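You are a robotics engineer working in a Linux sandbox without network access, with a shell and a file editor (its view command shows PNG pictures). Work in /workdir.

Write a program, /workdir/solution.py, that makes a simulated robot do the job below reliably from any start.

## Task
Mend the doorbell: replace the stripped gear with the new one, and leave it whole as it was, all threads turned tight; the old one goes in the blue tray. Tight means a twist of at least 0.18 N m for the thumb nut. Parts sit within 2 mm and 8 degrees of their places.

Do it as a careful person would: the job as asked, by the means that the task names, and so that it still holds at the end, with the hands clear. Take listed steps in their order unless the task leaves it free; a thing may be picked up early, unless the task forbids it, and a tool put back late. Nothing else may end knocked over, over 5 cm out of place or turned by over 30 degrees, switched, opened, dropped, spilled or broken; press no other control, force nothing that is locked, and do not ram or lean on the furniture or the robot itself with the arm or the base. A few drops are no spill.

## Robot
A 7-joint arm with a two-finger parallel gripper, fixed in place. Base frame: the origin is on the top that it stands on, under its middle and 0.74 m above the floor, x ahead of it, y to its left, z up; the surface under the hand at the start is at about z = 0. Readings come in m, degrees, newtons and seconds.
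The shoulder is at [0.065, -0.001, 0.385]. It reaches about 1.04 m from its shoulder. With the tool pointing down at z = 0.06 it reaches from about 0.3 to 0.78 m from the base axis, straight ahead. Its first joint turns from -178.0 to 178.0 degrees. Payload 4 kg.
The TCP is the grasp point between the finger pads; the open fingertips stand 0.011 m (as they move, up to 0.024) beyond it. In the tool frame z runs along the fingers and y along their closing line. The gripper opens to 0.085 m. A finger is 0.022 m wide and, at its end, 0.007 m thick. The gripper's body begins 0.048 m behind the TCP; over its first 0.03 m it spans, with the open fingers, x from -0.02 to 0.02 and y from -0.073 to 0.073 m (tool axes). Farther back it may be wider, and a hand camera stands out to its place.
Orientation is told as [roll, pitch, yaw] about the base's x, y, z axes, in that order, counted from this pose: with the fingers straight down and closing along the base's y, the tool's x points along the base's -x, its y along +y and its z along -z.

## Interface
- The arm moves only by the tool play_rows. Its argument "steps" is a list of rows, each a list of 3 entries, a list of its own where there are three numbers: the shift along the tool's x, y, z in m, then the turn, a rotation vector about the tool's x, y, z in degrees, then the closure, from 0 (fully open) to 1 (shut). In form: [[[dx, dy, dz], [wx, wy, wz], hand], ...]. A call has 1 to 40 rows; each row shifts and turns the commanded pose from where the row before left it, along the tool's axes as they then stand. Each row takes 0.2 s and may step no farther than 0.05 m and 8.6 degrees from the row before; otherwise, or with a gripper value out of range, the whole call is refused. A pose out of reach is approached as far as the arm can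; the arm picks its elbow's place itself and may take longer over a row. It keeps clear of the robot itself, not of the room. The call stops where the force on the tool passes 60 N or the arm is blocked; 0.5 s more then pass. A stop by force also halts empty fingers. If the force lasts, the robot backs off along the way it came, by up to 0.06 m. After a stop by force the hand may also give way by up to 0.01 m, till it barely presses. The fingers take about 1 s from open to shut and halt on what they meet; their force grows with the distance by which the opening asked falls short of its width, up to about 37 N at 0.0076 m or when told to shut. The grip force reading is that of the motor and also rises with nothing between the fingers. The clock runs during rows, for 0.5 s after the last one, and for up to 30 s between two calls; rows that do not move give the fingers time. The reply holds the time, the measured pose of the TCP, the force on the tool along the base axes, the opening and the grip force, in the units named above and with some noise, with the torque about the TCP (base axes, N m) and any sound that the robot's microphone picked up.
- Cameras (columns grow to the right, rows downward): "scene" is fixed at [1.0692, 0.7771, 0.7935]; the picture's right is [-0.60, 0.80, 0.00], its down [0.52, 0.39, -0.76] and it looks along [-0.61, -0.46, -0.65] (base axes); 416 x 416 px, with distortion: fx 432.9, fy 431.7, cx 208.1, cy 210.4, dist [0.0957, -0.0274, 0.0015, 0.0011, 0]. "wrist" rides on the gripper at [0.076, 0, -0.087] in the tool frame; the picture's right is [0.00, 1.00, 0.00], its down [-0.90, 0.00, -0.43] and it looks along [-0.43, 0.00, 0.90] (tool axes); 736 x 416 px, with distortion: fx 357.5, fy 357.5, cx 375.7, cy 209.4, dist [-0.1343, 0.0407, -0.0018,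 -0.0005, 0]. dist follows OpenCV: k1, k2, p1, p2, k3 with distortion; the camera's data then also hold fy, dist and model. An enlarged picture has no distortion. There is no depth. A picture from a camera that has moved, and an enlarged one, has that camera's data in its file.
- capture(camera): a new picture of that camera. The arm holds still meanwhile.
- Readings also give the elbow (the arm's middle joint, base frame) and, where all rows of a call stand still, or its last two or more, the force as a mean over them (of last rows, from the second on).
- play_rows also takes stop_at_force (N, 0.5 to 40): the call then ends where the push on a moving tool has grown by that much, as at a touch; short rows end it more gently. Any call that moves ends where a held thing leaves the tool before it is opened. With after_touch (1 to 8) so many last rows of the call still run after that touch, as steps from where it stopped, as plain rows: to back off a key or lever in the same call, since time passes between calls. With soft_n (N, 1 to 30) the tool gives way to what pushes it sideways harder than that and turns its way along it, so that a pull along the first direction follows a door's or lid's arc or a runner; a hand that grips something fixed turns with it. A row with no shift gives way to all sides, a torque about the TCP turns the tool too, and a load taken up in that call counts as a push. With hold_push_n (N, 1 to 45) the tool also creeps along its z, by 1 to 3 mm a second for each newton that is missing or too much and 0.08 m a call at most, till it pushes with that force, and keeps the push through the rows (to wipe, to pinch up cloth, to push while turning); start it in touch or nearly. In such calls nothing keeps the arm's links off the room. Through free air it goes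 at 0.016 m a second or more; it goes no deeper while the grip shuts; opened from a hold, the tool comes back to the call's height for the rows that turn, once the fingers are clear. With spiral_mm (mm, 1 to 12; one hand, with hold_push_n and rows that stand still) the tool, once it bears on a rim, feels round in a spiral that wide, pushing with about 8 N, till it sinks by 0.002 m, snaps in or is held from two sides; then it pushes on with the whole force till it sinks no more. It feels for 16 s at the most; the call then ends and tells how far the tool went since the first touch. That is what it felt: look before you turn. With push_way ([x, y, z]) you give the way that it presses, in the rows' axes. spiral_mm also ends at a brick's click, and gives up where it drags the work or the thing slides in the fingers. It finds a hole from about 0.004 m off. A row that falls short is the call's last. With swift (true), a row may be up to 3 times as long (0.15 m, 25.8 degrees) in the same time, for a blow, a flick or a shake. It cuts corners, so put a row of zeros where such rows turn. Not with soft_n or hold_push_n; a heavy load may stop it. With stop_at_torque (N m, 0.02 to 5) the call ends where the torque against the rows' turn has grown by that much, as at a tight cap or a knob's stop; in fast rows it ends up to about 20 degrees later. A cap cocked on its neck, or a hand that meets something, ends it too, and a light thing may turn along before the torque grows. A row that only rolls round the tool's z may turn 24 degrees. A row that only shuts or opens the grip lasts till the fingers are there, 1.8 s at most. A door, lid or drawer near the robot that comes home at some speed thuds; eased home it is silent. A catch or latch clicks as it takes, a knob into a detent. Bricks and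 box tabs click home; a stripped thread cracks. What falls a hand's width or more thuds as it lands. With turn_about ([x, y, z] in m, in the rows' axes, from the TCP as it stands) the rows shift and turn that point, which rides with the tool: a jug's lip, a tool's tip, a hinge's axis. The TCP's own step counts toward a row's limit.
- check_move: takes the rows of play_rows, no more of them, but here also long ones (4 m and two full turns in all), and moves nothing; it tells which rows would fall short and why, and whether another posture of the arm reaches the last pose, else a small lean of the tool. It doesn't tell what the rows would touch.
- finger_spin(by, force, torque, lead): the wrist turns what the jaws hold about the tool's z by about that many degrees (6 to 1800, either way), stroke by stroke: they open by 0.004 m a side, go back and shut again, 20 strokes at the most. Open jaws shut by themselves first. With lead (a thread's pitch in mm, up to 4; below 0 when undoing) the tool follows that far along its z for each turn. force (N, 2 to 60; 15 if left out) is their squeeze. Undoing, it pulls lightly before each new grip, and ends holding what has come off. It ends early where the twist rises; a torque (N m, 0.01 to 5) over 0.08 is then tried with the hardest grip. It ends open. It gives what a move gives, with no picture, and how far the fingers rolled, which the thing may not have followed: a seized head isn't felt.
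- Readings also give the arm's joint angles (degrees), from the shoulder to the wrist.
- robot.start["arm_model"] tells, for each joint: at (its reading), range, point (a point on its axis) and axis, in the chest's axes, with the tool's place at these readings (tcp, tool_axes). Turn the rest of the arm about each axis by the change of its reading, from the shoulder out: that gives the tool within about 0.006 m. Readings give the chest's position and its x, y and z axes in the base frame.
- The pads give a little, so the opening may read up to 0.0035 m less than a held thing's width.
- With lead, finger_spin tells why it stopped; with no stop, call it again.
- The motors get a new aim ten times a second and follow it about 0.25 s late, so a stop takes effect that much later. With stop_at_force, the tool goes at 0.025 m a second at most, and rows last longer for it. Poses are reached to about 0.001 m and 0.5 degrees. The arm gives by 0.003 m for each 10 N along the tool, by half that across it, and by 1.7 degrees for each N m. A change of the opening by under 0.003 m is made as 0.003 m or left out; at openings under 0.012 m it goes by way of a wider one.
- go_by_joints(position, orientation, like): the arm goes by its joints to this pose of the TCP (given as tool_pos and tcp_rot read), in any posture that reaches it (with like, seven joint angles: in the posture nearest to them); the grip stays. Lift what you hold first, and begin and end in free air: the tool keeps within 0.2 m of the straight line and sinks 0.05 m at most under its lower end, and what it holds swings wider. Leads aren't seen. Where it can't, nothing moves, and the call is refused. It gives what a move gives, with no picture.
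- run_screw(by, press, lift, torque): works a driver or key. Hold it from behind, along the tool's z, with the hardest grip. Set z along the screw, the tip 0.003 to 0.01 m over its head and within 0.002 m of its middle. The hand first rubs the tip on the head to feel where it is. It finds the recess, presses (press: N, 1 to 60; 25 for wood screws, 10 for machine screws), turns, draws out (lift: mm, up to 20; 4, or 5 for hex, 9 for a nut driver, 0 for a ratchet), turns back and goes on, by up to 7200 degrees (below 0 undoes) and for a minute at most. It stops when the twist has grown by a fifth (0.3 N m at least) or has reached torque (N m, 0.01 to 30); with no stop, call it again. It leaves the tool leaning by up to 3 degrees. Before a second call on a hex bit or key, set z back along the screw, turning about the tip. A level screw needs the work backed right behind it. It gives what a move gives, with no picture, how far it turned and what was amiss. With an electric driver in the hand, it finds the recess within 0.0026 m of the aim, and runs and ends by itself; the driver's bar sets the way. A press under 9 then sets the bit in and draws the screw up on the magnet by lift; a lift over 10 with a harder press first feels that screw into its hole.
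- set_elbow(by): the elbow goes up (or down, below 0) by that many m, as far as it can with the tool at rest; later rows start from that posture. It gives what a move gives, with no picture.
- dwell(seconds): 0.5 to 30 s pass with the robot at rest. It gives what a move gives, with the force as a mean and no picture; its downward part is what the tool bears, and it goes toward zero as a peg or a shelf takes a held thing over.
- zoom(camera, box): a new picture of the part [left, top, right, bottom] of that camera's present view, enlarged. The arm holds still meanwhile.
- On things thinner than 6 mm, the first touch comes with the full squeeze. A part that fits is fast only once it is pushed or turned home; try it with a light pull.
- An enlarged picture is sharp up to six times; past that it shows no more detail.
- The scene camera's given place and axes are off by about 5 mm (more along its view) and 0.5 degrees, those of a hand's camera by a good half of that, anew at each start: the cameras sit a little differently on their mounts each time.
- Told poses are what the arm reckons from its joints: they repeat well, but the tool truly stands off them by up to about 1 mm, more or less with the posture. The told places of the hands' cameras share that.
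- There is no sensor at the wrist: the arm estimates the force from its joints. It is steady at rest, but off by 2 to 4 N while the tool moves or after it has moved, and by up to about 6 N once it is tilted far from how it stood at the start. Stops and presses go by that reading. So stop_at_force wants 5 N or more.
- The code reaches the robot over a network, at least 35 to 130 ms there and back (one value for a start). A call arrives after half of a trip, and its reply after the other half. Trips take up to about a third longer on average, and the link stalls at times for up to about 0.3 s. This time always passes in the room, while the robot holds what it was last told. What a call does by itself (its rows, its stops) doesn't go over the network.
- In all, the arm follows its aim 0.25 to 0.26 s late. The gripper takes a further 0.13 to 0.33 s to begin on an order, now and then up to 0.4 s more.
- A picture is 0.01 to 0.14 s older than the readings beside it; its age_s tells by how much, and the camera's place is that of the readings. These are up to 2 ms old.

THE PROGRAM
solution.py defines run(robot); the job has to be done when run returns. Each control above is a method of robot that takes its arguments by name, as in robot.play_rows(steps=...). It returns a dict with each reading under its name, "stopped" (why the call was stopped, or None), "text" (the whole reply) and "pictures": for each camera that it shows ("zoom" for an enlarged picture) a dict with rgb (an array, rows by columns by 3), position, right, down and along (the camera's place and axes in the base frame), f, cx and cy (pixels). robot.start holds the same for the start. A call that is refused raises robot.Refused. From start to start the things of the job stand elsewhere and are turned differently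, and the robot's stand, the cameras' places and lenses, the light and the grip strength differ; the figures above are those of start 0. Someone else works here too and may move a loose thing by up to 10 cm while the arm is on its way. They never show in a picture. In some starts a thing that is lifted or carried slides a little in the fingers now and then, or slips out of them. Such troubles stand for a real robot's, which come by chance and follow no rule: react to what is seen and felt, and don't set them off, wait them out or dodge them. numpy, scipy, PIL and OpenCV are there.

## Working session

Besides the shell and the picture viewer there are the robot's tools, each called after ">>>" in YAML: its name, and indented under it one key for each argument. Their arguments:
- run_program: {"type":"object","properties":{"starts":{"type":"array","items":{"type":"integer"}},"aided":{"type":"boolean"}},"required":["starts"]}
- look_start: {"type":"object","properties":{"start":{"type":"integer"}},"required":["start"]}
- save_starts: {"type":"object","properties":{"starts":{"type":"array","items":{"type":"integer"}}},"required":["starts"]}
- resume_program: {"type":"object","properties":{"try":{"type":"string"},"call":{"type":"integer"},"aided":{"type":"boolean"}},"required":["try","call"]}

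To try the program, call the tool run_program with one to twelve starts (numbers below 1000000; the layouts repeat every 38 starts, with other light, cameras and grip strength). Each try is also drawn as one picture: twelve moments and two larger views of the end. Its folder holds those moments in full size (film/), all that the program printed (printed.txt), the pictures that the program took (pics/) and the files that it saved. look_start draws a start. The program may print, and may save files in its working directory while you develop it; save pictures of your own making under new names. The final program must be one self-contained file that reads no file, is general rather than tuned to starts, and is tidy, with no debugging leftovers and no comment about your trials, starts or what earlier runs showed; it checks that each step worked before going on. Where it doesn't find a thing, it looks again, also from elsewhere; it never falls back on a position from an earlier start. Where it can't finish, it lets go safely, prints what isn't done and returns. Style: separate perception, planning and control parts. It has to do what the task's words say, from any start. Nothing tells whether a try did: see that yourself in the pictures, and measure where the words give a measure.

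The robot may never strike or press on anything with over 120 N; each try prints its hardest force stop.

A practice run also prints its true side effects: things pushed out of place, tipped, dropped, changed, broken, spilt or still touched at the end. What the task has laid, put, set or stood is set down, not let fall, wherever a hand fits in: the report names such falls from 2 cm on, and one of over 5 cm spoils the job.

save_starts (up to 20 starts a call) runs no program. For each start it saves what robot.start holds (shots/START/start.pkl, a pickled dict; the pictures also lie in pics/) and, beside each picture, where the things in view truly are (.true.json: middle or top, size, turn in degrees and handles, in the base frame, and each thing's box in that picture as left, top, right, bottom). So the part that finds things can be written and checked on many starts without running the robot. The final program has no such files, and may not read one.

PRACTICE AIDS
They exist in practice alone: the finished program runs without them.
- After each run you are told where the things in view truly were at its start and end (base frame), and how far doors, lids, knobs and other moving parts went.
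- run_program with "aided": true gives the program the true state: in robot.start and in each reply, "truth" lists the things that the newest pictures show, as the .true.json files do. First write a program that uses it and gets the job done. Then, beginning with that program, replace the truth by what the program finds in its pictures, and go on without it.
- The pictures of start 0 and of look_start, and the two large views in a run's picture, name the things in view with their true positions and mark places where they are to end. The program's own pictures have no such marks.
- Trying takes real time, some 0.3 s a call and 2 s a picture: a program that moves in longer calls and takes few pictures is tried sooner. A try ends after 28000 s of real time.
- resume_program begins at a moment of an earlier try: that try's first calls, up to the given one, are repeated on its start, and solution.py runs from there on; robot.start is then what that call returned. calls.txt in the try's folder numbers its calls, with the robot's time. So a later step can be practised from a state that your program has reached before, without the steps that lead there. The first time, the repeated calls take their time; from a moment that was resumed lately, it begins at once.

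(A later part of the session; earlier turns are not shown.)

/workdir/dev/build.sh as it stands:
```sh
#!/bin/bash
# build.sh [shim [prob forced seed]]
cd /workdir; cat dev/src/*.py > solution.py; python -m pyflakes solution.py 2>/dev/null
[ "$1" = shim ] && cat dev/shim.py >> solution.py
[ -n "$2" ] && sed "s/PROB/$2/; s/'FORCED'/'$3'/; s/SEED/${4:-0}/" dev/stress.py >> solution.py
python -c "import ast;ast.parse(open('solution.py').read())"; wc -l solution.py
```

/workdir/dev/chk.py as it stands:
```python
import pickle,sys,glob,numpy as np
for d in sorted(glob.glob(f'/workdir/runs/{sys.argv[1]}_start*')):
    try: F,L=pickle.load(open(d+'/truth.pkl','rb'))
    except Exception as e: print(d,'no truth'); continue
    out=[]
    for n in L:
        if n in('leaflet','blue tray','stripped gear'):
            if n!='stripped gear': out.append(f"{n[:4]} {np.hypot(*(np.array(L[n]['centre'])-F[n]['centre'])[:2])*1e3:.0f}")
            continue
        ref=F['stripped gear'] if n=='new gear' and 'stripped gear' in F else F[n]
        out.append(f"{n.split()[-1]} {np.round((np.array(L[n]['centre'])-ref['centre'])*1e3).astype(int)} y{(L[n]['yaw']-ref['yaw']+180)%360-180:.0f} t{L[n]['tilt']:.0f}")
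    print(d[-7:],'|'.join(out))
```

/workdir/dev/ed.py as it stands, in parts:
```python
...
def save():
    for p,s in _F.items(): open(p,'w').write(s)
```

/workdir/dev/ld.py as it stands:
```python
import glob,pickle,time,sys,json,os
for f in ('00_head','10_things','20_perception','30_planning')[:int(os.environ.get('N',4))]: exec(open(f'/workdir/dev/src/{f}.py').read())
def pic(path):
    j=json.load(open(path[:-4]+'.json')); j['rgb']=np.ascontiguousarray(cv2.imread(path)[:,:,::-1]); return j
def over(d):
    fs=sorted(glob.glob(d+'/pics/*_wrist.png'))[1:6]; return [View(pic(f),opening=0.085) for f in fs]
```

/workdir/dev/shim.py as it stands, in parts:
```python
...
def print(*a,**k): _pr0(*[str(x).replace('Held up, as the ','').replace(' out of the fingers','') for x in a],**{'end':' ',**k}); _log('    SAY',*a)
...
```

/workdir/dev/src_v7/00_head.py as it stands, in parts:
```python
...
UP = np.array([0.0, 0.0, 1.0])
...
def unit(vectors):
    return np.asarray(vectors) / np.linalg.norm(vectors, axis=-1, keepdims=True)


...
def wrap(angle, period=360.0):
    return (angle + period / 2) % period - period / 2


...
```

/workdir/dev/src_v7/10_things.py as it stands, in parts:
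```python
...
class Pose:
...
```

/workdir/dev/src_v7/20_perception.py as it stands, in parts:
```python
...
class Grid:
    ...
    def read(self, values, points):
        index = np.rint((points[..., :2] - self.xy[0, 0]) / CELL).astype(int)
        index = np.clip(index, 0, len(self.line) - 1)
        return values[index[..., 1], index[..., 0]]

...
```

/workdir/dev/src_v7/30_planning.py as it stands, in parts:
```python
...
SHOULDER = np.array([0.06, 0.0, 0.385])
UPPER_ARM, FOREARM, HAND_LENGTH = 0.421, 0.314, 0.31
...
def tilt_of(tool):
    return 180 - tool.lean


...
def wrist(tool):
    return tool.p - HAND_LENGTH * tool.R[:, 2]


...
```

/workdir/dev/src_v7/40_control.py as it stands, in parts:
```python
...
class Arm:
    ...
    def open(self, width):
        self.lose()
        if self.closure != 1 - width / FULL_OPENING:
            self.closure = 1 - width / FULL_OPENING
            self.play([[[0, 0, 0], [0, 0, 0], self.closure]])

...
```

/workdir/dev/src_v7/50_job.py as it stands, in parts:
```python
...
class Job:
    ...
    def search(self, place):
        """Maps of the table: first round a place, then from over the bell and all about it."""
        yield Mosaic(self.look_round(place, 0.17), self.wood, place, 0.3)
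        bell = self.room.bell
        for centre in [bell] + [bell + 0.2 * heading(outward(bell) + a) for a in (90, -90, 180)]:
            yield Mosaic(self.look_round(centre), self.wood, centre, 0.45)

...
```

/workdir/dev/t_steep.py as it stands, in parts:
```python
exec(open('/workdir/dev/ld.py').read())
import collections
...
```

```bash
cd /workdir; cat dev/shim.py; grep -n "STOP\|LOC\|slipped\|GRASP" runs/050_start233/log.txt | cut -c1-220 | head -70
```

```text
# ---- development shim (not part of the final program)
import pickle as _pk, time as _tm, traceback as _tb
_LOG=open('log.txt','w'); _N=[0]; _LAST={}
_pr0=print
def _log(*a): _pr0(*a,file=_LOG,flush=True)
_KN={'stopped','text','time','tool_pos','tcp_rot','ft_force','ft_torque','gripper_width','grasp_force','joint angles','elbow','chest position','chest axes','pictures','truth','mean force',"joints allow a turn about the tool's z of",'arm_model'}
_SEEN={}; _FIRST={}
def _truth(r):
    for t in r.get('truth') or []:
        if 'yaw' not in t or 'tilt' not in t or 'foot_top_z' not in t or t['name'] in('scrap','maple block','walnut strip'): continue
        k=(tuple(t['centre']),t['yaw'],t['tilt'],t['foot_top_z'][0]); _LAST[t['name']]=t; _FIRST.setdefault(t['name'],t)
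        if _SEEN.get(t['name'])!=k: _SEEN[t['name']]=k; _log('        TRUE',t['name'],*k)
class _Proxy:
    def __init__(s,r): s._r=r; s.start=r.start; s.Refused=r.Refused; _truth(r.start)
    def __getattr__(s,name):
        f=getattr(s._r,name)
        def g(**kw):
            r=f(**kw); _N[0]+=1
            import sys; fr=sys._getframe(1); st=[]
            while fr and fr.f_code.co_name not in('run','_run'): st.append(fr.f_code.co_name); fr=fr.f_back
            k={a:(len(b) if a=='steps' else b) for a,b in kw.items() if a!='box'}
            if name in('zoom','capture'): _log(_N[0],name,'/'.join(st[::-1][-4:]))
            else: _log(_N[0],'/'.join(x for x in st[::-1][-5:] if x!='play'),*[f'{a[:12]}={b}' for a,b in k.items()],'t',r['time'],r['tool_pos'],r['tcp_rot'],'F',r['ft_force'],'Tz',r['ft_torque'][2],'w',r['gripper_width'],'j3',round(r['joint angles'][2]),'j7',round(r['joint angles'][6]),('STOP '+r['stopped'][:200]) if r['stopped'] else '',{a:r[a] for a in r if a not in _KN and not a.startswith('stopped')} or '')
            _truth(r); return r
        return g
_fit0=fit; _loc0=locate
def _note(kind,view,shape,pose,score,t0,extra=''):
    part=[p for p in (NUT,GONG,STRIKER,PINION,NEW_GEAR) if p.shape is shape][0]; nm=part.name.split()[-1]
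    ts=[t for n,t in _LAST.items() if nm in n]; e=''; c=part.middle(pose)
    if ts:
        t=min(ts,key=lambda t:apart(t['centre'],c)); e=f"ERR {np.round((c-t['centre'])*1e3,1)} yaw {wrap(pose.yaw-t['yaw'],part.symmetry or 1):.1f} truetilt {t['tilt']}"
    _log(f'    {kind} {nm} {np.round(pose.p,4)} yaw {pose.yaw:.1f} lean {pose.lean:.1f} score {score:.3f} {extra} cpu {_tm.process_time()-t0:.1f}',e)
    im=view.rgb[:,:,::-1].copy(); rows=shape.outline((view.origin-pose.p)@pose.R)
    for u,v in view.project(pose.place(rows[:,:3])): cv2.circle(im,(int(round(u)),int(round(v))),1,(0,255,0),-1)
    cv2.putText(im,f'{_N[0]} {nm} {score:.3f}',(5,20),0,0.7,(0,255,255),2); cv2.imwrite(f'fit_{_N[0]:03d}.jpg',im)
def fit(view,shape,guess,*a,**k):
    t0=_tm.process_time(); pose,score=_fit0(view,shape,guess,*a,**k); _note('FIT',view,shape,pose,score,t0,f'd {np.round((pose.p-guess.p)*1e3,1)}'); return pose,score
def locate(views,part,middle):
    t0=_tm.process_time(); pose,score=_loc0(views,part,middle); _note('LOC',views[-1],part.shape,pose,score,t0,f'from {np.round(middle,3)}')
    _pk.dump(dict(views=[{k:v for k,v in vars(v).items() if k!='_edges'} for v in views],name=part.name,middle=middle+0.022*UP,truth=dict(_LAST)),open(f'loc_{_N[0]:03d}.pkl','wb')); return pose,score
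_pg0=plan_grasp
def plan_grasp(room,part,pose,*a):
    t0=_tm.process_time(); g=_pg0(room,part,pose,*a)
    if g: tl=g.tool(pose); _log(f'    GRASP {part.name} lean {pose.lean:.0f} w {g.width} grip {g.grip} plain {g.plain} tilt {tilt_of(tl):.0f} rest {np.round(resting_tilt(part,g.hold))} wt {wrist_turn(tl):.0f} cpu {_tm.process_time()-t0:.1f}')
    else: _log('    GRASP none',part.name)
    return g
def print(*a,**k): _pr0(*[str(x).replace('Held up, as the ','').replace(' out of the fingers','') for x in a],**{'end':' ',**k}); _log('    SAY',*a)
_run=run
def run(robot):
    try: _run(_Proxy(robot))
    except Exception: _log(_tb.format_exc()); _pr0(_tb.format_exc()[-600:])
    _pk.dump((_FIRST,_LAST),open('truth.pkl','wb'))
41:    LOC gear [ 7.590e-01 -2.434e-01 -1.000e-04] yaw 6.6 lean 0.4 score 0.244 from [ 0.759 -0.243  0.004] cpu 17.5 ERR [-2.   0.6 -0.1] yaw -0.4 truetilt 0
42:    GRASP new gear lean 0 w 0.0355 grip 348.75 plain False tilt 10 rest [10.  0.] wt 15 cpu 0.6
47:    GRASP new gear lean 0 w 0.0355 grip 348.75 plain False tilt 10 rest [10.  0.] wt 15 cpu 0.1
69:49 get_ready/park/set_down/feel steps=16 stop_at_forc=6 t 105.1 [0.659, -0.3581, 0.0241] [0.0, 9.8, -169.3] F [2.0, -2.2, -0.1] Tz -0.18 w 0.0353 j3 1 j7 51 STOP stopped in row 16: the force on the tool changed by as 
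145:104 lay_aside/park/set_down/feel steps=15 stop_at_forc=6 t 228.1 [0.5744, -0.3298, 0.0275] [0.0, 0.0, -88.7] F [-0.3, 0.6, 1.0] Tz 0.01 w 0.0261 j3 -46 j7 93 STOP stopped in row 15: the force on the tool changed by a
156:    GRASP gong lean 0 w 0.026 grip 210 plain True tilt 0 rest [0. 0.] wt 4 cpu 0.1
175:123 lay_aside/park/set_down/feel steps=16 stop_at_forc=6 t 257.4 [0.3117, -0.1052, 0.0613] [0.1, 0.0, 164.4] F [0.2, -0.6, -2.2] Tz 0.02 w 0.0257 j3 5 j7 -35 STOP stopped in row 15: the force on the tool changed by a
188:    GRASP striker lean 0 w 0.028 grip 180 plain True tilt 0 rest [0. 0.] wt 64 cpu 0.7
199:137 park/set_down/travel/move steps=14 t 281.9 [0.6009, -0.0204, 0.0749] [0.1, 0.3, -135.0] F [-0.3, -0.5, -1.0] Tz 0.02 w 0.0 j3 -33 j7 17 STOP stopped in row 13: the held thing left the tool; the commanded pose is 
201:    SAY Held up, as the striker slipped out of the fingers.
221:    LOC striker [ 0.6072 -0.057   0.0027] yaw 44.9 lean 0.3 score 0.154 from [ 0.607 -0.055  0.005] cpu 25.3 ERR [-0.8  0.   2.6] yaw -0.1 truetilt 0
222:    GRASP striker lean 0 w 0.016 grip 180 plain False tilt 0 rest [0. 0.] wt -132 cpu 0.0
233:164 <genexpr>/pick_up/pick/feel steps=13 stop_at_forc=12 t 351.2 [0.6303, -0.0328, 0.0779] [0.0, 0.0, 45.3] F [0.6, 0.7, -0.8] Tz -0.03 w 0.0 j3 8 j7 -124 STOP stopped in row 13: the held thing left the tool; the com
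235:    SAY Held up, as the striker slipped out of the fingers.
256:    LOC striker [ 0.6595 -0.0367  0.0095] yaw 89.5 lean 178.7 score 0.126 from [ 0.661 -0.036  0.005] cpu 24.1 ERR [-1.4  0.4 -0.5] yaw 0.5 truetilt 180
257:    GRASP striker lean 179 w 0.028 grip 180 plain False tilt 29 rest [60. 90.] wt 92 cpu 0.2
282:198 pick_up/park/set_down/feel steps=16 stop_at_forc=6 t 430.5 [0.5955, -0.0388, 0.0479] [0.2, 60.0, -106.0] F [2.9, 0.5, -1.4] Tz 0.13 w 0.0281 j3 -71 j7 95 STOP stopped in row 16: the force on the tool changed by a
309:    LOC striker [ 0.5888 -0.0595  0.0007] yaw 75.8 lean 0.5 score 0.142 from [ 0.59  -0.059  0.005] cpu 26.7 ERR [-1.2  0.5  0.7] yaw -0.2 truetilt 0
310:    GRASP striker lean 0 w 0.028 grip 180 plain True tilt 0 rest [0. 0.] wt -98 cpu 0.0
330:230 lay_aside/park/set_down/feel steps=15 stop_at_forc=6 t 506.3 [0.6012, -0.0184, 0.0258] [0.0, -0.2, 75.9] F [0.0, -0.9, -0.2] Tz 0.02 w 0.0281 j3 1 j7 -101 STOP stopped in row 15: the force on the tool changed by 
341:    GRASP pinion lean 0 w 0.018 grip 180 plain True tilt 0 rest [0. 0.] wt -26 cpu 0.4
360:248 lay_aside/park/set_down/feel steps=15 stop_at_forc=6 t 536.7 [0.5257, -0.2698, 0.0378] [0.1, 0.1, 165.3] F [-0.1, -0.6, 0.3] Tz 0.06 w 0.0182 j3 -19 j7 -6 STOP stopped in row 15: the force on the tool changed by 
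375:    GRASP stripped gear lean 0 w 0.0355 grip 11.25 plain True tilt 0 rest [0. 0.] wt -14 cpu 0.3
396:269 persist/scrap/set_down/feel steps=14 stop_at_forc=6 t 569.7 [0.4581, -0.0497, 0.0287] [0.2, -0.1, -138.1] F [-0.1, -0.6, 0.2] Tz 0.02 w 0.0353 j3 -18 j7 1 STOP stopped in row 13: the force on the tool changed by 
404:    GRASP new gear lean 0 w 0.0355 grip 281.25 plain True tilt 0 rest [0. 0.] wt -26 cpu 0.1
415:282 <genexpr>/pick_up/pick/feel steps=13 stop_at_forc=12 t 586.8 [0.6576, -0.3571, 0.0578] [-0.3, 0.1, 123.4] F [1.0, 0.5, -1.3] Tz 0.0 w 0.0 j3 -12 j7 -30 STOP stopped in row 9: the held thing left the tool; the com
417:    SAY Held up, as the new gear slipped out of the fingers.
437:    LOC gear [ 0.6614 -0.356   0.0007] yaw 22.0 lean 0.4 score 0.214 from [ 0.661 -0.355  0.004] cpu 9.4 ERR [0.4 0.9 0.7] yaw -0.0 truetilt 0
438:    GRASP new gear lean 0 w 0.0355 grip 281.25 plain True tilt 0 rest [0. 0.] wt -26 cpu 0.1
459:314 persist/put_on/slide_on/feel steps=5 stop_at_forc=8 t 647.3 [0.6553, -0.217, 0.0519] [0.2, -0.1, 146.2] F [0.2, -0.8, 0.6] Tz -0.03 w 0.0353 j3 -14 j7 -23 STOP stopped in row 5: the force on the tool changed by a
465:    GRASP pinion lean 0 w 0.018 grip 180 plain True tilt 0 rest [0. 0.] wt 15 cpu 0.0
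477:326 put_on/slide_on/travel/move steps=11 t 663.8 [0.6095, -0.2133, 0.1423] [0.0, 0.0, 142.6] F [1.0, 0.3, -0.7] Tz -0.1 w 0.0 j3 -14 j7 -26 STOP stopped in row 9: the held thing left the tool; the commanded pose is n
479:    SAY Held up, as the pinion slipped out of the fingers.
500:    LOC pinion [ 0.4753 -0.1934  0.0244] yaw -97.5 lean 179.4 score 0.127 from [ 0.475 -0.195  0.012] cpu 21.5 ERR [-0.7  1.7  0.9] yaw 14.5 truetilt 180
501:    GRASP pinion lean 179 w 0.034 grip 180 plain False tilt 59 rest [-40.  80.] wt -74 cpu 0.2
508:351 <genexpr>/pick_up/pick/feel steps=3 stop_at_forc=6 t 724.5 [0.477, -0.1796, 0.02] [0.1, 59.2, 82.6] F [-0.8, 1.7, -0.4] Tz 0.3 w 0.0485 j3 48 j7 -121 STOP stopped in row 3: the force on the tool changed by as muc
522:359 pick_up/park/set_down/feel steps=16 stop_at_forc=6 t 746.5 [0.5443, 0.0257, 0.03] [0.3, -44.8, 112.5] F [1.7, 0.9, -0.6] Tz 0.26 w 0.0333 j3 -24 j7 -44 STOP stopped in row 16: the force on the tool changed by as 
546:    LOC pinion [0.5433 0.0279 0.0154] yaw 26.4 lean 80.0 score 0.046 from [0.539 0.038 0.012] cpu 25.0 ERR [-0.4 -0.8  1.4] yaw -27.6 truetilt 71
553:    LOC pinion [ 0.5461 -0.0388  0.0309] yaw 33.4 lean 70.5 score 0.020 from [ 0.542 -0.043  0.012] cpu 23.8 ERR [ -1.  -85.   18.7] yaw -20.6 truetilt 71
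560:    LOC pinion [ 5.200e-01  1.375e-01 -1.000e-04] yaw 134.8 lean 72.2 score 0.015 from [0.518 0.155 0.012] cpu 23.2 ERR [-11.1 106.2 -12.6] yaw -9.2 truetilt 71
567:    LOC pinion [ 0.3955 -0.2283  0.0163] yaw 8.9 lean 99.8 score 0.019 from [ 0.407 -0.226  0.012] cpu 26.6 ERR [-140.7 -278.3   -1.6] yaw 44.9 truetilt 71
584:    LOC pinion [0.5409 0.0297 0.0139] yaw 26.7 lean 70.5 score 0.081 from [0.536 0.046 0.012] cpu 24.1 ERR [-2.3  0.6  1.7] yaw -27.3 truetilt 71
585:    GRASP pinion lean 70 w 0.034 grip 75 plain False tilt 11 rest [60.  0.] wt 106 cpu 0.1
605:425 pick_up/park/set_down/feel steps=15 stop_at_forc=6 t 959.9 [0.5083, 0.0752, 0.0217] [0.0, 60.0, 140.9] F [-0.3, 0.7, 0.3] Tz -0.15 w 0.0337 j3 52 j7 -120 STOP stopped in row 15: the force on the tool changed by a
611:    GRASP pinion lean 0 w 0.018 grip 180 plain True tilt 0 rest [0. 0.] wt 55 cpu 0.1
635:443 persist/put_on/slide_on/feel steps=19 stop_at_forc=8 t 990.3 [0.6357, -0.1975, 0.0692] [0.0, -0.1, 134.9] F [0.7, 2.4, -0.2] Tz -0.01 w 0.0182 j3 -12 j7 -35 STOP stopped in row 19: the force on the tool changed b
641:    GRASP striker lean 0 w 0.028 grip 180 plain True tilt 0 rest [0. 0.] wt -102 cpu 0.0
672:    GRASP gong lean 0 w 0.026 grip 210 plain True tilt 0 rest [0. 0.] wt 7 cpu 0.0
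694:476 persist/put_on/slide_on/feel steps=17 stop_at_forc=8 t 1045.5 [0.6361, -0.1972, 0.0969] [0.0, 0.1, 164.4] F [0.5, 1.2, -1.5] Tz -0.05 w 0.0257 j3 -19 j7 -10 STOP stopped in row 17: the force on the tool changed b
700:    GRASP thumb nut lean 0 w 0.025 grip 285 plain True tilt 0 rest [0. 0.] wt 14 cpu 0.2
725:494 screw_on/start_nut/slide_on/feel steps=4 stop_at_forc=8 t 1070.8 [0.6367, -0.1985, 0.1151] [0.0, 0.2, -61.2] F [1.0, 0.1, 1.7] Tz -0.02 w 0.0261 j3 -48 j7 110 STOP stopped in row 4: the force on the tool changed 
788:544 persist/screw_on/<genexpr>/run_down/twist_home by=60 force=60 torque=0.25 lead=1.0 t 1203.3 [0.635, -0.1973, 0.1084] [0.0, -0.3, 159.7] F [0.1, 2.1, -0.1] Tz -0.07 w 0.0383 j3 35 j7 21 STOP the twist at the wrist
```

View /workdir/runs/050_start233/film.png

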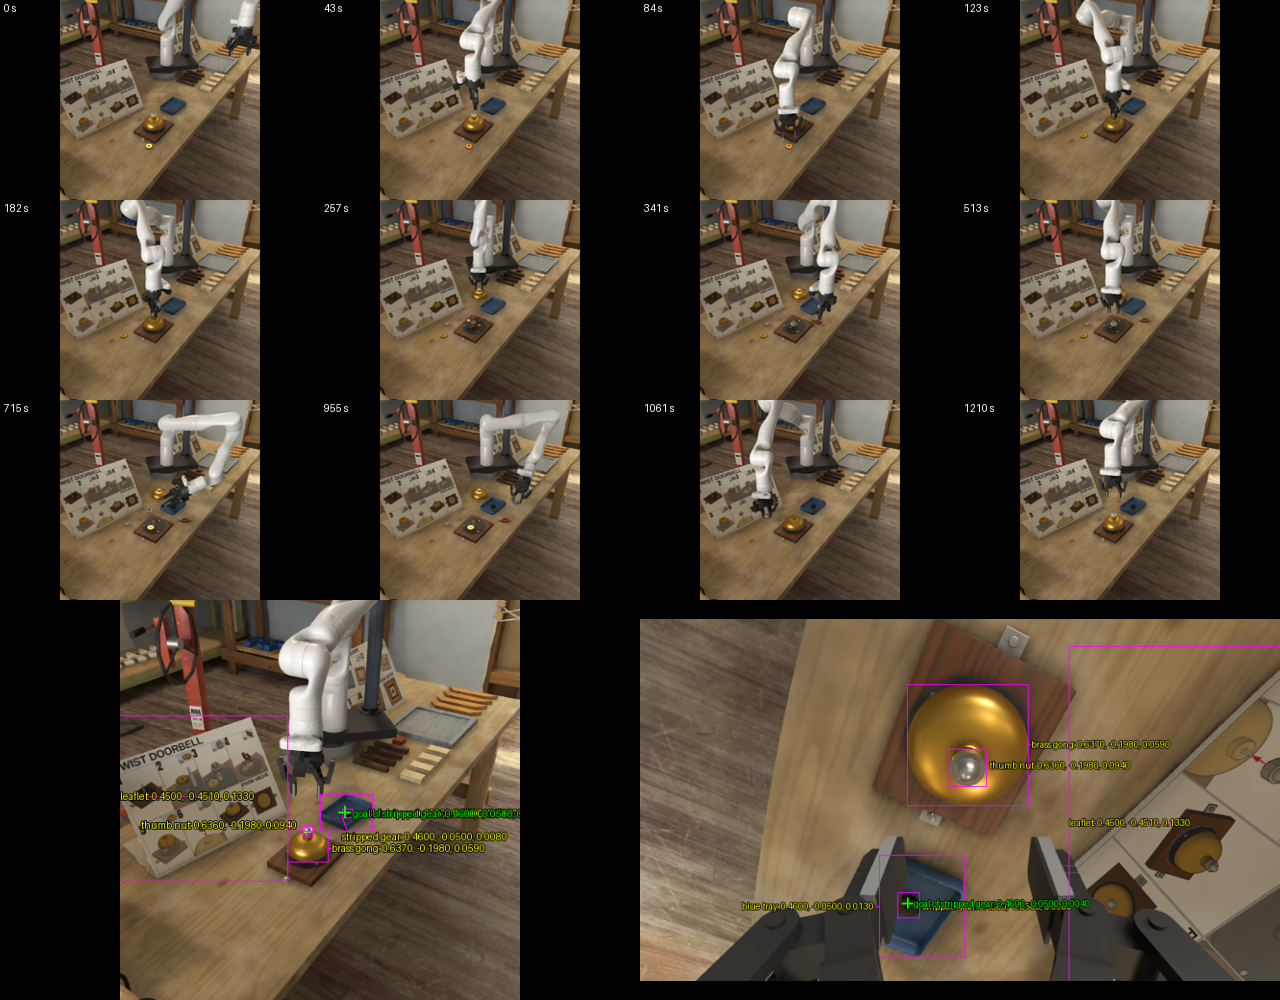

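```bash
cd /workdir && grep -n -B6 "TRUE leaflet" runs/050_start233/log.txt | cut -c1-200 | head -60; for r in 047 048 049 050; do python dev/chk.py $r | grep -o "tart[0-9]*\|leaf [0-9]*" | tr '\n' ' '; echo; done
```

```text
1-        TRUE new gear (0.761, -0.244, 0.004) -83.0 0 0.0
2-        TRUE brass gong (0.636, -0.198, 0.059) 135.0 0 0.036
3-        TRUE thumb nut (0.636, -0.198, 0.094) 135.0 0 0.082
4-1 look_round/stances/travel/move steps=11 t 3.8 [0.6513, -0.1996, 0.33] [0.0, 0.1, -54.9] F [1.2, -0.7, -1.5] Tz -0.03 w 0.0851 j3 -16 j7 138  
5:        TRUE leaflet (0.453, -0.45, 0.133) 121.0 0 0.0
--
278-    FIT striker [ 0.5981 -0.0215  0.0927] yaw 66.6 lean 90.8 score 0.130 d [0.1 0.6 0.3] cpu 0.7 ERR [-1.5  1.3  0.7] yaw 5.6 truetilt 91
279-    FIT striker [ 0.5981 -0.0214  0.0925] yaw -89.1 lean 89.7 score 0.105 d [0.  0.1 0. ] cpu 0.0 ERR [-1.5  1.4  0.5] yaw 29.9 truetilt 91
280-197 pick_up/park/set_down/move steps=1 t 426.6 [0.5944, -0.0389, 0.0979] [0.3, 59.9, -106.0] F [2.8, -1.8, -2.8] Tz 0.11 w 0.0281 j3 -73 j7 91  
281-        TRUE red striker (0.601, -0.019, 0.092) -118.0 91 0.05
282-198 pick_up/park/set_down/feel steps=16 stop_at_forc=6 t 430.5 [0.5955, -0.0388, 0.0479] [0.2, 60.0, -106.0] F [2.9, 0.5, -1.4] Tz 0.13 w 0.0281 j3 -71 j7 95 STOP stopped in row 16: the force on t
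283-        TRUE red striker (0.602, -0.019, 0.042) -120.0 91 0.0
284:        TRUE leaflet (0.45, -0.45, 0.133) 122.0 0 0.0
285-199 set_down/release/let_go/open steps=1 t 431.7 [0.595, -0.0376, 0.0481] [0.2, 60.0, -106.0] F [2.7, -0.3, -0.9] Tz 0.14 w 0.0419 j3 -71 j7 95  
286-        TRUE red striker (0.59, -0.059, 0.009) 76.0 5 0.0
287-200 set_down/release/rise/move steps=2 t 433.4 [0.5829, -0.0785, 0.0722] [0.2, 60.0, -106.0] F [2.8, 0.0, -2.3] Tz 0.14 w 0.0419 j3 -72 j7 96  
288-        TRUE red striker (0.59, -0.06, 0.005) 76.0 0 0.0
289:        TRUE leaflet (0.45, -0.451, 0.133) 122.0 0 0.0
tart207 leaf 0 tart208 leaf 0 tart209 leaf 0 tart210 leaf 0 tart211 leaf 0 tart212 leaf 0 tart213 leaf 0 tart214 leaf 0 
tart213 leaf 0 tart215 leaf 0 tart216 leaf 0 tart217 leaf 0 tart218 leaf 0 tart219 leaf 0 tart221 leaf 0 
tart222 leaf 0 tart223 leaf 0 tart224 leaf 0 tart225 leaf 0 tart226 leaf 0 tart227 leaf 0 tart228 leaf 0 tart229 leaf 0 
tart230 leaf 0 tart231 leaf 0 tart232 leaf 0 tart233 leaf 3 tart234 leaf 0 tart235 leaf 0 tart236 leaf 0 tart237 leaf 0 
```

```bash
cd /workdir && ls runs/050_start233 | head -5; ls runs/050_start233/film; sed -n '195,202p' runs/050_start233/calls.txt | cut -c1-400; sed -n '262,300p' runs/050_start233/log.txt | cut -c1-190
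```

```text
calls.txt
film
film.png
fit_016.jpg
fit_032.jpg
00_0s.png
01_43s.png
02_84s.png
03_123s.png
04_182s.png
05_257s.png
06_341s.png
07_513s.png
08_715s.png
09_955s.png
10_1061s.png
11_1210s.png
195 425.2 s play_rows
196 425.3 s zoom
197 426.6 s play_rows
198 430.5 s play_rows
199 431.7 s play_rows
200 433.4 s play_rows
201 433.5 s zoom
202 435.2 s play_rows
187 pick_up/pick/settle/move steps=1 t 407.9 [0.6591, -0.0041, 0.0772] [0.7, -29.1, -90.9] F [-0.2, 0.7, 0.3] Tz 0.12 w 0.0416 j3 -28 j7 43  
188 pick_up/pick/settle/move steps=1 t 408.7 [0.6583, -0.0047, 0.0778] [0.7, -29.1, -91.0] F [-0.6, 0.2, 0.9] Tz 0.04 w 0.0416 j3 -28 j7 43  
189 <genexpr>/pick_up/pick/feel steps=14 stop_at_forc=8 t 412.0 [0.6585, -0.0323, 0.0289] [0.7, -29.1, -91.0] F [1.3, 0.5, 0.0] Tz 0.0 w 0.0416 j3 -26 j7 42  
190 <genexpr>/pick_up/pick/feel steps=3 stop_at_forc=6 t 413.4 [0.6588, -0.0321, 0.0242] [0.5, -29.2, -90.9] F [-2.2, -0.6, 4.6] Tz 0.0 w 0.0419 j3 -25 j7 42  
191 <genexpr>/pick_up/pick/move steps=1 t 414.1 [0.6586, -0.0321, 0.0243] [0.6, -29.1, -90.9] F [-0.7, -0.9, 0.2] Tz 0.0 w 0.0416 j3 -25 j7 42  
192 <genexpr>/pick_up/pick/shut steps=1 t 415.5 [0.6592, -0.0313, 0.026] [1.1, -29.2, -91.2] F [-0.2, 1.8, 2.5] Tz -0.04 w 0.0281 j3 -25 j7 42  
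        TRUE red striker (0.66, -0.037, 0.005) -91.0 180 0.0
193 zoom pick_up/pick/sight/close
        TRUE red striker (0.66, -0.038, 0.005) -91.0 180 0.0
    FIT striker [ 0.6581 -0.0363  0.01  ] yaw 89.0 lean 178.7 score 0.165 d [-1.   0.9 -0. ] cpu 0.1 ERR [-1.8  1.8  0. ] yaw -0.0 truetilt 180
194 <genexpr>/pick_up/pick/feel steps=14 stop_at_forc=12 t 419.3 [0.6581, -0.0318, 0.0775] [1.1, -29.2, -91.2] F [-1.9, 0.6, -1.9] Tz 0.16 w 0.0281 j3 -28 j7 43  
        TRUE red striker (0.659, -0.038, 0.057) -91.0 180 0.052
195 park/set_down/travel/move steps=16 t 425.2 [0.5948, -0.0377, 0.0976] [0.3, 60.2, -106.0] F [3.9, -1.0, -2.2] Tz 0.28 w 0.0281 j3 -73 j7 91  
        TRUE red striker (0.601, -0.018, 0.092) -121.0 91 0.05
196 zoom park/set_down/check_hold/close
        TRUE red striker (0.601, -0.018, 0.092) -119.0 91 0.05
    FIT striker [ 0.5981 -0.0215  0.0927] yaw 66.6 lean 90.8 score 0.130 d [0.1 0.6 0.3] cpu 0.7 ERR [-1.5  1.3  0.7] yaw 5.6 truetilt 91
    FIT striker [ 0.5981 -0.0214  0.0925] yaw -89.1 lean 89.7 score 0.105 d [0.  0.1 0. ] cpu 0.0 ERR [-1.5  1.4  0.5] yaw 29.9 truetilt 91
197 pick_up/park/set_down/move steps=1 t 426.6 [0.5944, -0.0389, 0.0979] [0.3, 59.9, -106.0] F [2.8, -1.8, -2.8] Tz 0.11 w 0.0281 j3 -73 j7 91  
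        TRUE red striker (0.601, -0.019, 0.092) -118.0 91 0.05
198 pick_up/park/set_down/feel steps=16 stop_at_forc=6 t 430.5 [0.5955, -0.0388, 0.0479] [0.2, 60.0, -106.0] F [2.9, 0.5, -1.4] Tz 0.13 w 0.0281 j3 -71 j7 95 STOP stopped in row 16: the forc
        TRUE red striker (0.602, -0.019, 0.042) -120.0 91 0.0
        TRUE leaflet (0.45, -0.45, 0.133) 122.0 0 0.0
199 set_down/release/let_go/open steps=1 t 431.7 [0.595, -0.0376, 0.0481] [0.2, 60.0, -106.0] F [2.7, -0.3, -0.9] Tz 0.14 w 0.0419 j3 -71 j7 95  
        TRUE red striker (0.59, -0.059, 0.009) 76.0 5 0.0
200 set_down/release/rise/move steps=2 t 433.4 [0.5829, -0.0785, 0.0722] [0.2, 60.0, -106.0] F [2.8, 0.0, -2.3] Tz 0.14 w 0.0419 j3 -72 j7 96  
        TRUE red striker (0.59, -0.06, 0.005) 76.0 0 0.0
        TRUE leaflet (0.45, -0.451, 0.133) 122.0 0 0.0
201 zoom set_down/release/sight/close
    FIT striker [ 0.6021 -0.0103 -0.0121] yaw -61.3 lean 0.0 score 0.016 d [  2.    7.4 -12.1] cpu 0.1 ERR [ 12.1  49.7 -12.1] yaw 42.7 truetilt 0
202 guesses/search/look_round/open steps=1 t 435.2 [0.5829, -0.0786, 0.0722] [0.3, 60.0, -105.9] F [2.9, -0.2, -2.3] Tz 0.17 w 0.0851 j3 -72 j7 96  
203 look_round/stances/travel/move steps=18 t 439.6 [0.5992, -0.0215, 0.1696] [0.2, -0.2, -38.1] F [0.8, -0.5, 0.4] Tz -0.06 w 0.0851 j3 -58 j7 106  
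204 capture guesses/search/look_round/wide
205 look_round/stances/travel/move steps=10 t 442.3 [0.5984, -0.0214, 0.1694] [0.2, -0.3, -110.4] F [0.8, 0.6, -0.4] Tz -0.05 w 0.0851 j3 -44 j7 41  
206 capture guesses/search/look_round/wide
207 look_round/stances/travel/move steps=10 t 444.9 [0.5988, -0.0223, 0.1692] [-0.2, 0.0, 177.4] F [0.1, 0.5, -0.1] Tz 0.01 w 0.0851 j3 -27 j7 -19  
208 capture guesses/search/look_round/wide
209 look_round/stances/travel/move steps=10 t 447.8 [0.5994, -0.0219, 0.1695] [-0.1, -0.1, 105.4] F [0.3, 0.0, -1.5] Tz -0.06 w 0.0851 j3 -8 j7 -78  
210 capture guesses/search/look_round/wide
```

```bash
cd /workdir && cat dev/x9.py | head -40; cat > solution.py <<'E'
def run(robot):
    s=robot.start
    print({k:s[k] for k in ('tool_pos','tcp_rot','elbow','joint angles')})
    robot.capture(camera='scene')
    print(s.get('arm_model'))
E
```

```text
class _R:
    def __init__(s,r):
        s._r=r; s.Refused=r.Refused; s.start={**r.start,'pictures':r.capture(camera='wrist')['pictures']}
    def __getattr__(s,n): return getattr(s._r,n)
def run(robot):
    robot=_R(robot); job=Job(robot); arm=job.arm
    here=arm.pose.p
    cases=[((0.601,-0.163),{NEW_GEAR:(0.527,-0.327),NUT:(0.666,-0.315)}),((0.566,0.014),{NUT:(0.529,0.189)}),((0.53,-0.021),{NUT:(0.674,-0.082),NEW_GEAR:(0.736,-0.139)})]
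    bell,others=cases[CASE]
    bell=np.array(bell)
    views=job.look_round(bell)
    job.wood=np.median([table_hues(v,bell) for v in views],axis=0)
    ov=Mosaic(views,job.wood,bell,0.45)
    job.room=Room(Pose.flat(bell,0,base_yaw(views,bell)),ov)
    job.note_tray(ov,0.3)
    room=job.room
    del room.parts[GONG]; del room.parts[NUT]
    for p,xy in others.items(): room.parts[p]=Pose.flat(xy,0)
    if NUT in others:
        place=np.array(others[NUT]); guess=Pose.flat(place,0)
        views=[job.camera.close(NUT.middle(guess),0.032) for _ in job.stances(place,0.10,(125,0,-125))]
        poses,sc=zip(*(fit(v,NUT.shape,guess,0.014,15,0.01) for v in views))
        ax,job.camera.mount,mis=solve_mount(views,poses,0); print(np.round(job.camera.mount,4),mis)
    room.parts[STRIKER]=room.fixed[BASE].lifted_to(0.04)@Pose.flat((0,0),0,90)
    job.grips[GONG.shape]=0; job.seats[GONG.shape]=Pose.flat(bell,0.036)
    try:
        job.persist(job.fetch,GONG); print('fetched'); job.park()
    except Failure as f: print('FAIL',f)
    job.withdraw()
```

>>> resume_program:
  try: "runs/050_start233"
  call: 198
  aided: true

```text
start 233: the program ran to its end; ended at 431 s after 1 calls; force stops 0; side effects: db striker is still touched; picture: runs/051_start233/film.png
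truly, at the start (base frame, m): new gear middle [0.761, -0.244, 0.004], turned -83.0 degrees; brass gong middle [0.636, -0.198, 0.059], turned 135.0 degrees; thumb nut middle [0.636, -0.198, 0.094], turned 135.0 degrees; scrap top [0.46, -0.05, 0.004], turned 131.0 degrees; maple block middle [0.298, 0.218, 0.01], turned -135.0 degrees; maple block middle [0.247, 0.269, 0.01], turned -134.0 degrees
truly, at the end (base frame, m): new gear middle [0.659, -0.359, 0.004], turned -68.0 degrees; steel pinion middle [0.636, -0.198, 0.039], turned 135.0 degrees; red striker middle [0.602, -0.019, 0.042], turned -119.0 degrees; brass gong middle [0.313, -0.106, 0.023], turned 135.0 degrees; thumb nut middle [0.574, -0.331, 0.012], turned -153.0 degrees; stripped gear middle [0.657, -0.218, 0.031], turned 135.0 degrees; blue tray middle [0.46, -0.05, 0.013], turned 131.0 degrees; maple block middle [0.298, 0.218, 0.01], turned -135.0 degrees; walnut strip middle [0.194, 0.103, 0.01], turned -135.0 degrees; leaflet middle [0.45, -0.45, 0.133], turned 122.0 degrees
{'tool_pos': [0.5956, -0.0389, 0.048], 'tcp_rot': [0.2, 60.0, -106.0], 'elbow': [0.2351, -0.375, 0.309], 'joint angles': [-63.6, 101.2, -71.0, 76.0, 29.3, 52.7, 94.7]}
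{'at': [13.56, 38.61, -29.63, 67.07, 18.26, 78.75, 138.76], 'range': [[-175.0, 175.0], [-126.0, 126.0], [-175.0, 175.0], [2.0, 145.0], [-175.0, 175.0], [-117.0, 117.0], [-175.0, 175.0]], 'point': [[0.06, 0.0, -0.1283], [0.0613, -0.0052, 0.0], [0.1904, 0.0194, 0.1644], [0.3143, 0.055, 0.3308], [0.4644, 0.1945, 0.292], [0.5424, 0.2631, 0.2714], [0.5421, 0.2634, 0.1039]], 'axis': [[0.0, 0.0, 1.0], [-0.2345, 0.9721, 0.0], [-0.6067, -0.1463, -0.7814], [-0.5794, 0.7544, 0.3086], [-0.7376, -0.6464, 0.1952], [-0.6588, 0.7523, 0.0013], [0.001, -0.0009, 1.0]], 'slides': [False, False, False, False, False, False, False], 'tcp': [0.542, 0.2635, -0.0381], 'tool_axes': [[-1.0, 0.0006, 0.001], [0.0006, 1.0, 0.0009], [-0.001, 0.0009, -1.0]]}
```

```bash
cd /workdir && dev/build.sh; ls runs/051_start233/pics; python -c "
import cv2,glob
im=cv2.imread(sorted(glob.glob('runs/051_start233/pics/*scene.png'))[-1]); cv2.imwrite('dev/a.png',cv2.resize(im,None,fx=2,fy=2,interpolation=cv2.INTER_CUBIC))"
```

```text
1878 solution.py
235_scene.json
235_scene.png
```

View /workdir/dev/a.png

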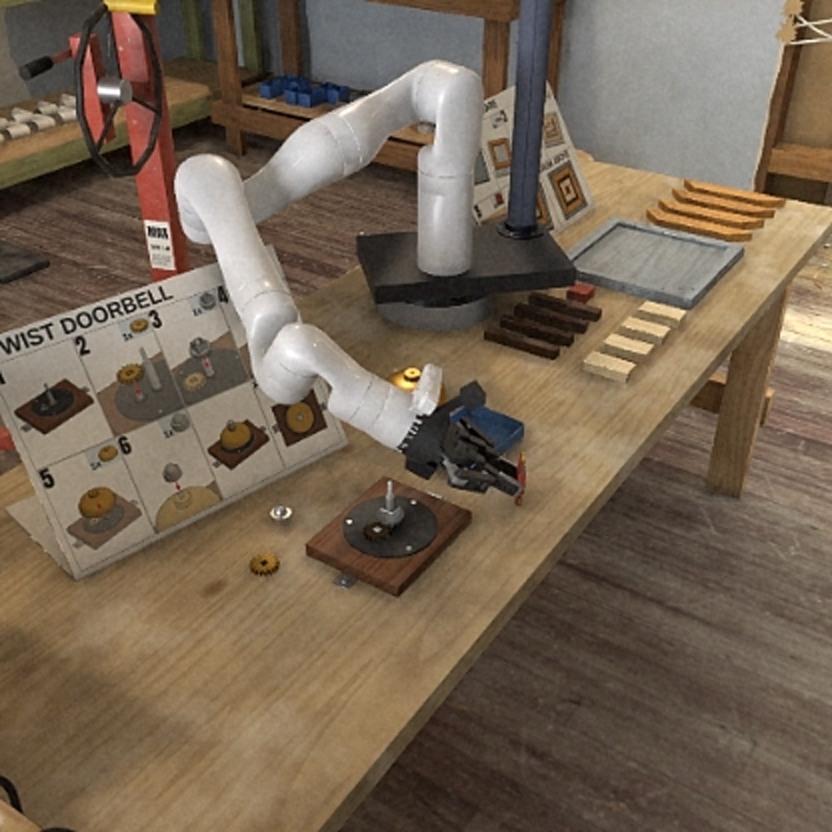

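```bash
cd /workdir && cat > dev/t_elbow.py <<'E'
exec(open('/workdir/dev/ld.py').read())
import re
import matplotlib; matplotlib.use('Agg'); import matplotlib.pyplot as plt
def frame(tool):
    r=wrist(tool)-SHOULDER; s=np.linalg.norm(r); u=r/s; a=(s*s+UPPER_ARM**2-FOREARM**2)/(2*s)
    rad=math.sqrt(max(UPPER_ARM**2-a*a,1e-6)); side=unit(np.cross(UP,u)); up=np.cross(u,side)
    return SHOULDER+a*u,rad,up,side
def j3(tool,sw):
    c,rad,up,side=frame(tool); e=c+rad*(math.cos(math.radians(sw))*up+math.sin(math.radians(sw))*side)
    a=unit(e-SHOULDER); f=wrist(tool)-e; f=unit(f-(f@a)*a); s=unit(np.cross(UP,a)); d=np.cross(s,a)
    return -math.degrees(math.atan2(f@s,f@d))
rows=[]
for f in sorted(glob.glob('runs/0[345]*_start*/log.txt')):
    for l in open(f):
        m=re.search(r' t [\d.]+ (\[[^\]]*\]) (\[[^\]]*\]) F .* j3 (-?\d+) j7',l)
        if not m or '/move' not in l.split(' ')[1] and '/feel' not in l.split(' ')[1]: continue
        tool=Pose(np.array(eval(m[1])),Rotation.from_euler('xyz',eval(m[2]),degrees=True).as_matrix()@np.diag([-1.,1,-1]))
        if tilt_of(tool)<15 and hash(l)%40: continue
        sws=np.arange(-130,131,2); sw=sws[np.argmin([abs(wrap(j3(tool,s)-int(m[3]))) for s in sws])]
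        c,rad,up,side=frame(tool); pl=math.degrees(math.atan2(-tool.R[:,2]@side,-tool.R[:,2]@up))
        rows.append((tilt_of(tool),pl,sw,(c+rad*math.cos(math.radians(sw))*up)[2],tool.R[:,2]@side,*tool.p,tool.yaw))
rows=np.array(rows); np.save('/tmp/el.npy',rows); print(len(rows))
fig,ax=plt.subplots(1,3,figsize=(15,5)); ax[0].scatter(rows[:,1],rows[:,2],c=rows[:,0],s=6); ax[0].grid(); ax[1].scatter(rows[:,0],rows[:,3],s=6); ax[1].grid(); ax[2].scatter(rows[:,4],rows[:,2],c=rows[:,0],s=6); ax[2].grid(); plt.savefig('dev/a.png',dpi=80)
t=Pose(np.array([0.5956,-0.0389,0.048]),Rotation.from_euler('xyz',[0.2,60,-106],degrees=True).as_matrix()@np.diag([-1.,1,-1])); print([ (s,round(j3(t,s))) for s in (-80,0,80)])
E
python dev/t_elbow.py
```

```text
Traceback (most recent call last):
  File "/workdir/dev/t_elbow.py", line 3, in <module>
    import matplotlib; matplotlib.use('Agg'); import matplotlib.pyplot as plt
    ^^^^^^^^^^^^^^^^^
ModuleNotFoundError: No module named 'matplotlib'
```

```bash
cd /workdir && python - <<'E'
s=open('dev/t_elbow.py').read()
s=s.replace("import matplotlib; matplotlib.use('Agg'); import matplotlib.pyplot as plt\n",'''def plot(x,y,c,xr,yr):
    im=np.full((500,500,3),255,np.uint8)
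    X=lambda v:int((v-xr[0])/(xr[1]-xr[0])*499); Y=lambda v:int(499-(v-yr[0])/(yr[1]-yr[0])*499)
    for k in range(9):
        v=xr[0]+k*(xr[1]-xr[0])/8; cv2.line(im,(X(v),0),(X(v),499),(200,200,200)); cv2.putText(im,f'{v:g}',(X(v),495),0,.35,(0,0,0))
        v=yr[0]+k*(yr[1]-yr[0])/8; cv2.line(im,(0,Y(v)),(499,Y(v)),(200,200,200)); cv2.putText(im,f'{v:g}',(0,Y(v)),0,.35,(0,0,0))
    for a,b,t in zip(x,y,c): cv2.circle(im,(X(a),Y(b)),2,(int(255-t*3.4),0,int(t*3.4)),-1)
    return im
''')
i=s.index('fig,ax='); j=s.index('\n',i)
s=s[:i]+"cv2.imwrite('dev/a.png',np.hstack([plot(rows[:,1],rows[:,2],rows[:,0],(-120,120),(-120,120)),plot(rows[:,0],rows[:,3],rows[:,0],(0,80),(0,.8)),plot(rows[:,4],rows[:,2],rows[:,0],(-1,1),(-120,120))]))"+s[j:]
open('dev/t_elbow.py','w').write(s)
E
python dev/t_elbow.py
```

```text
845
[(-80, -72), (0, 0), (80, 72)]
```

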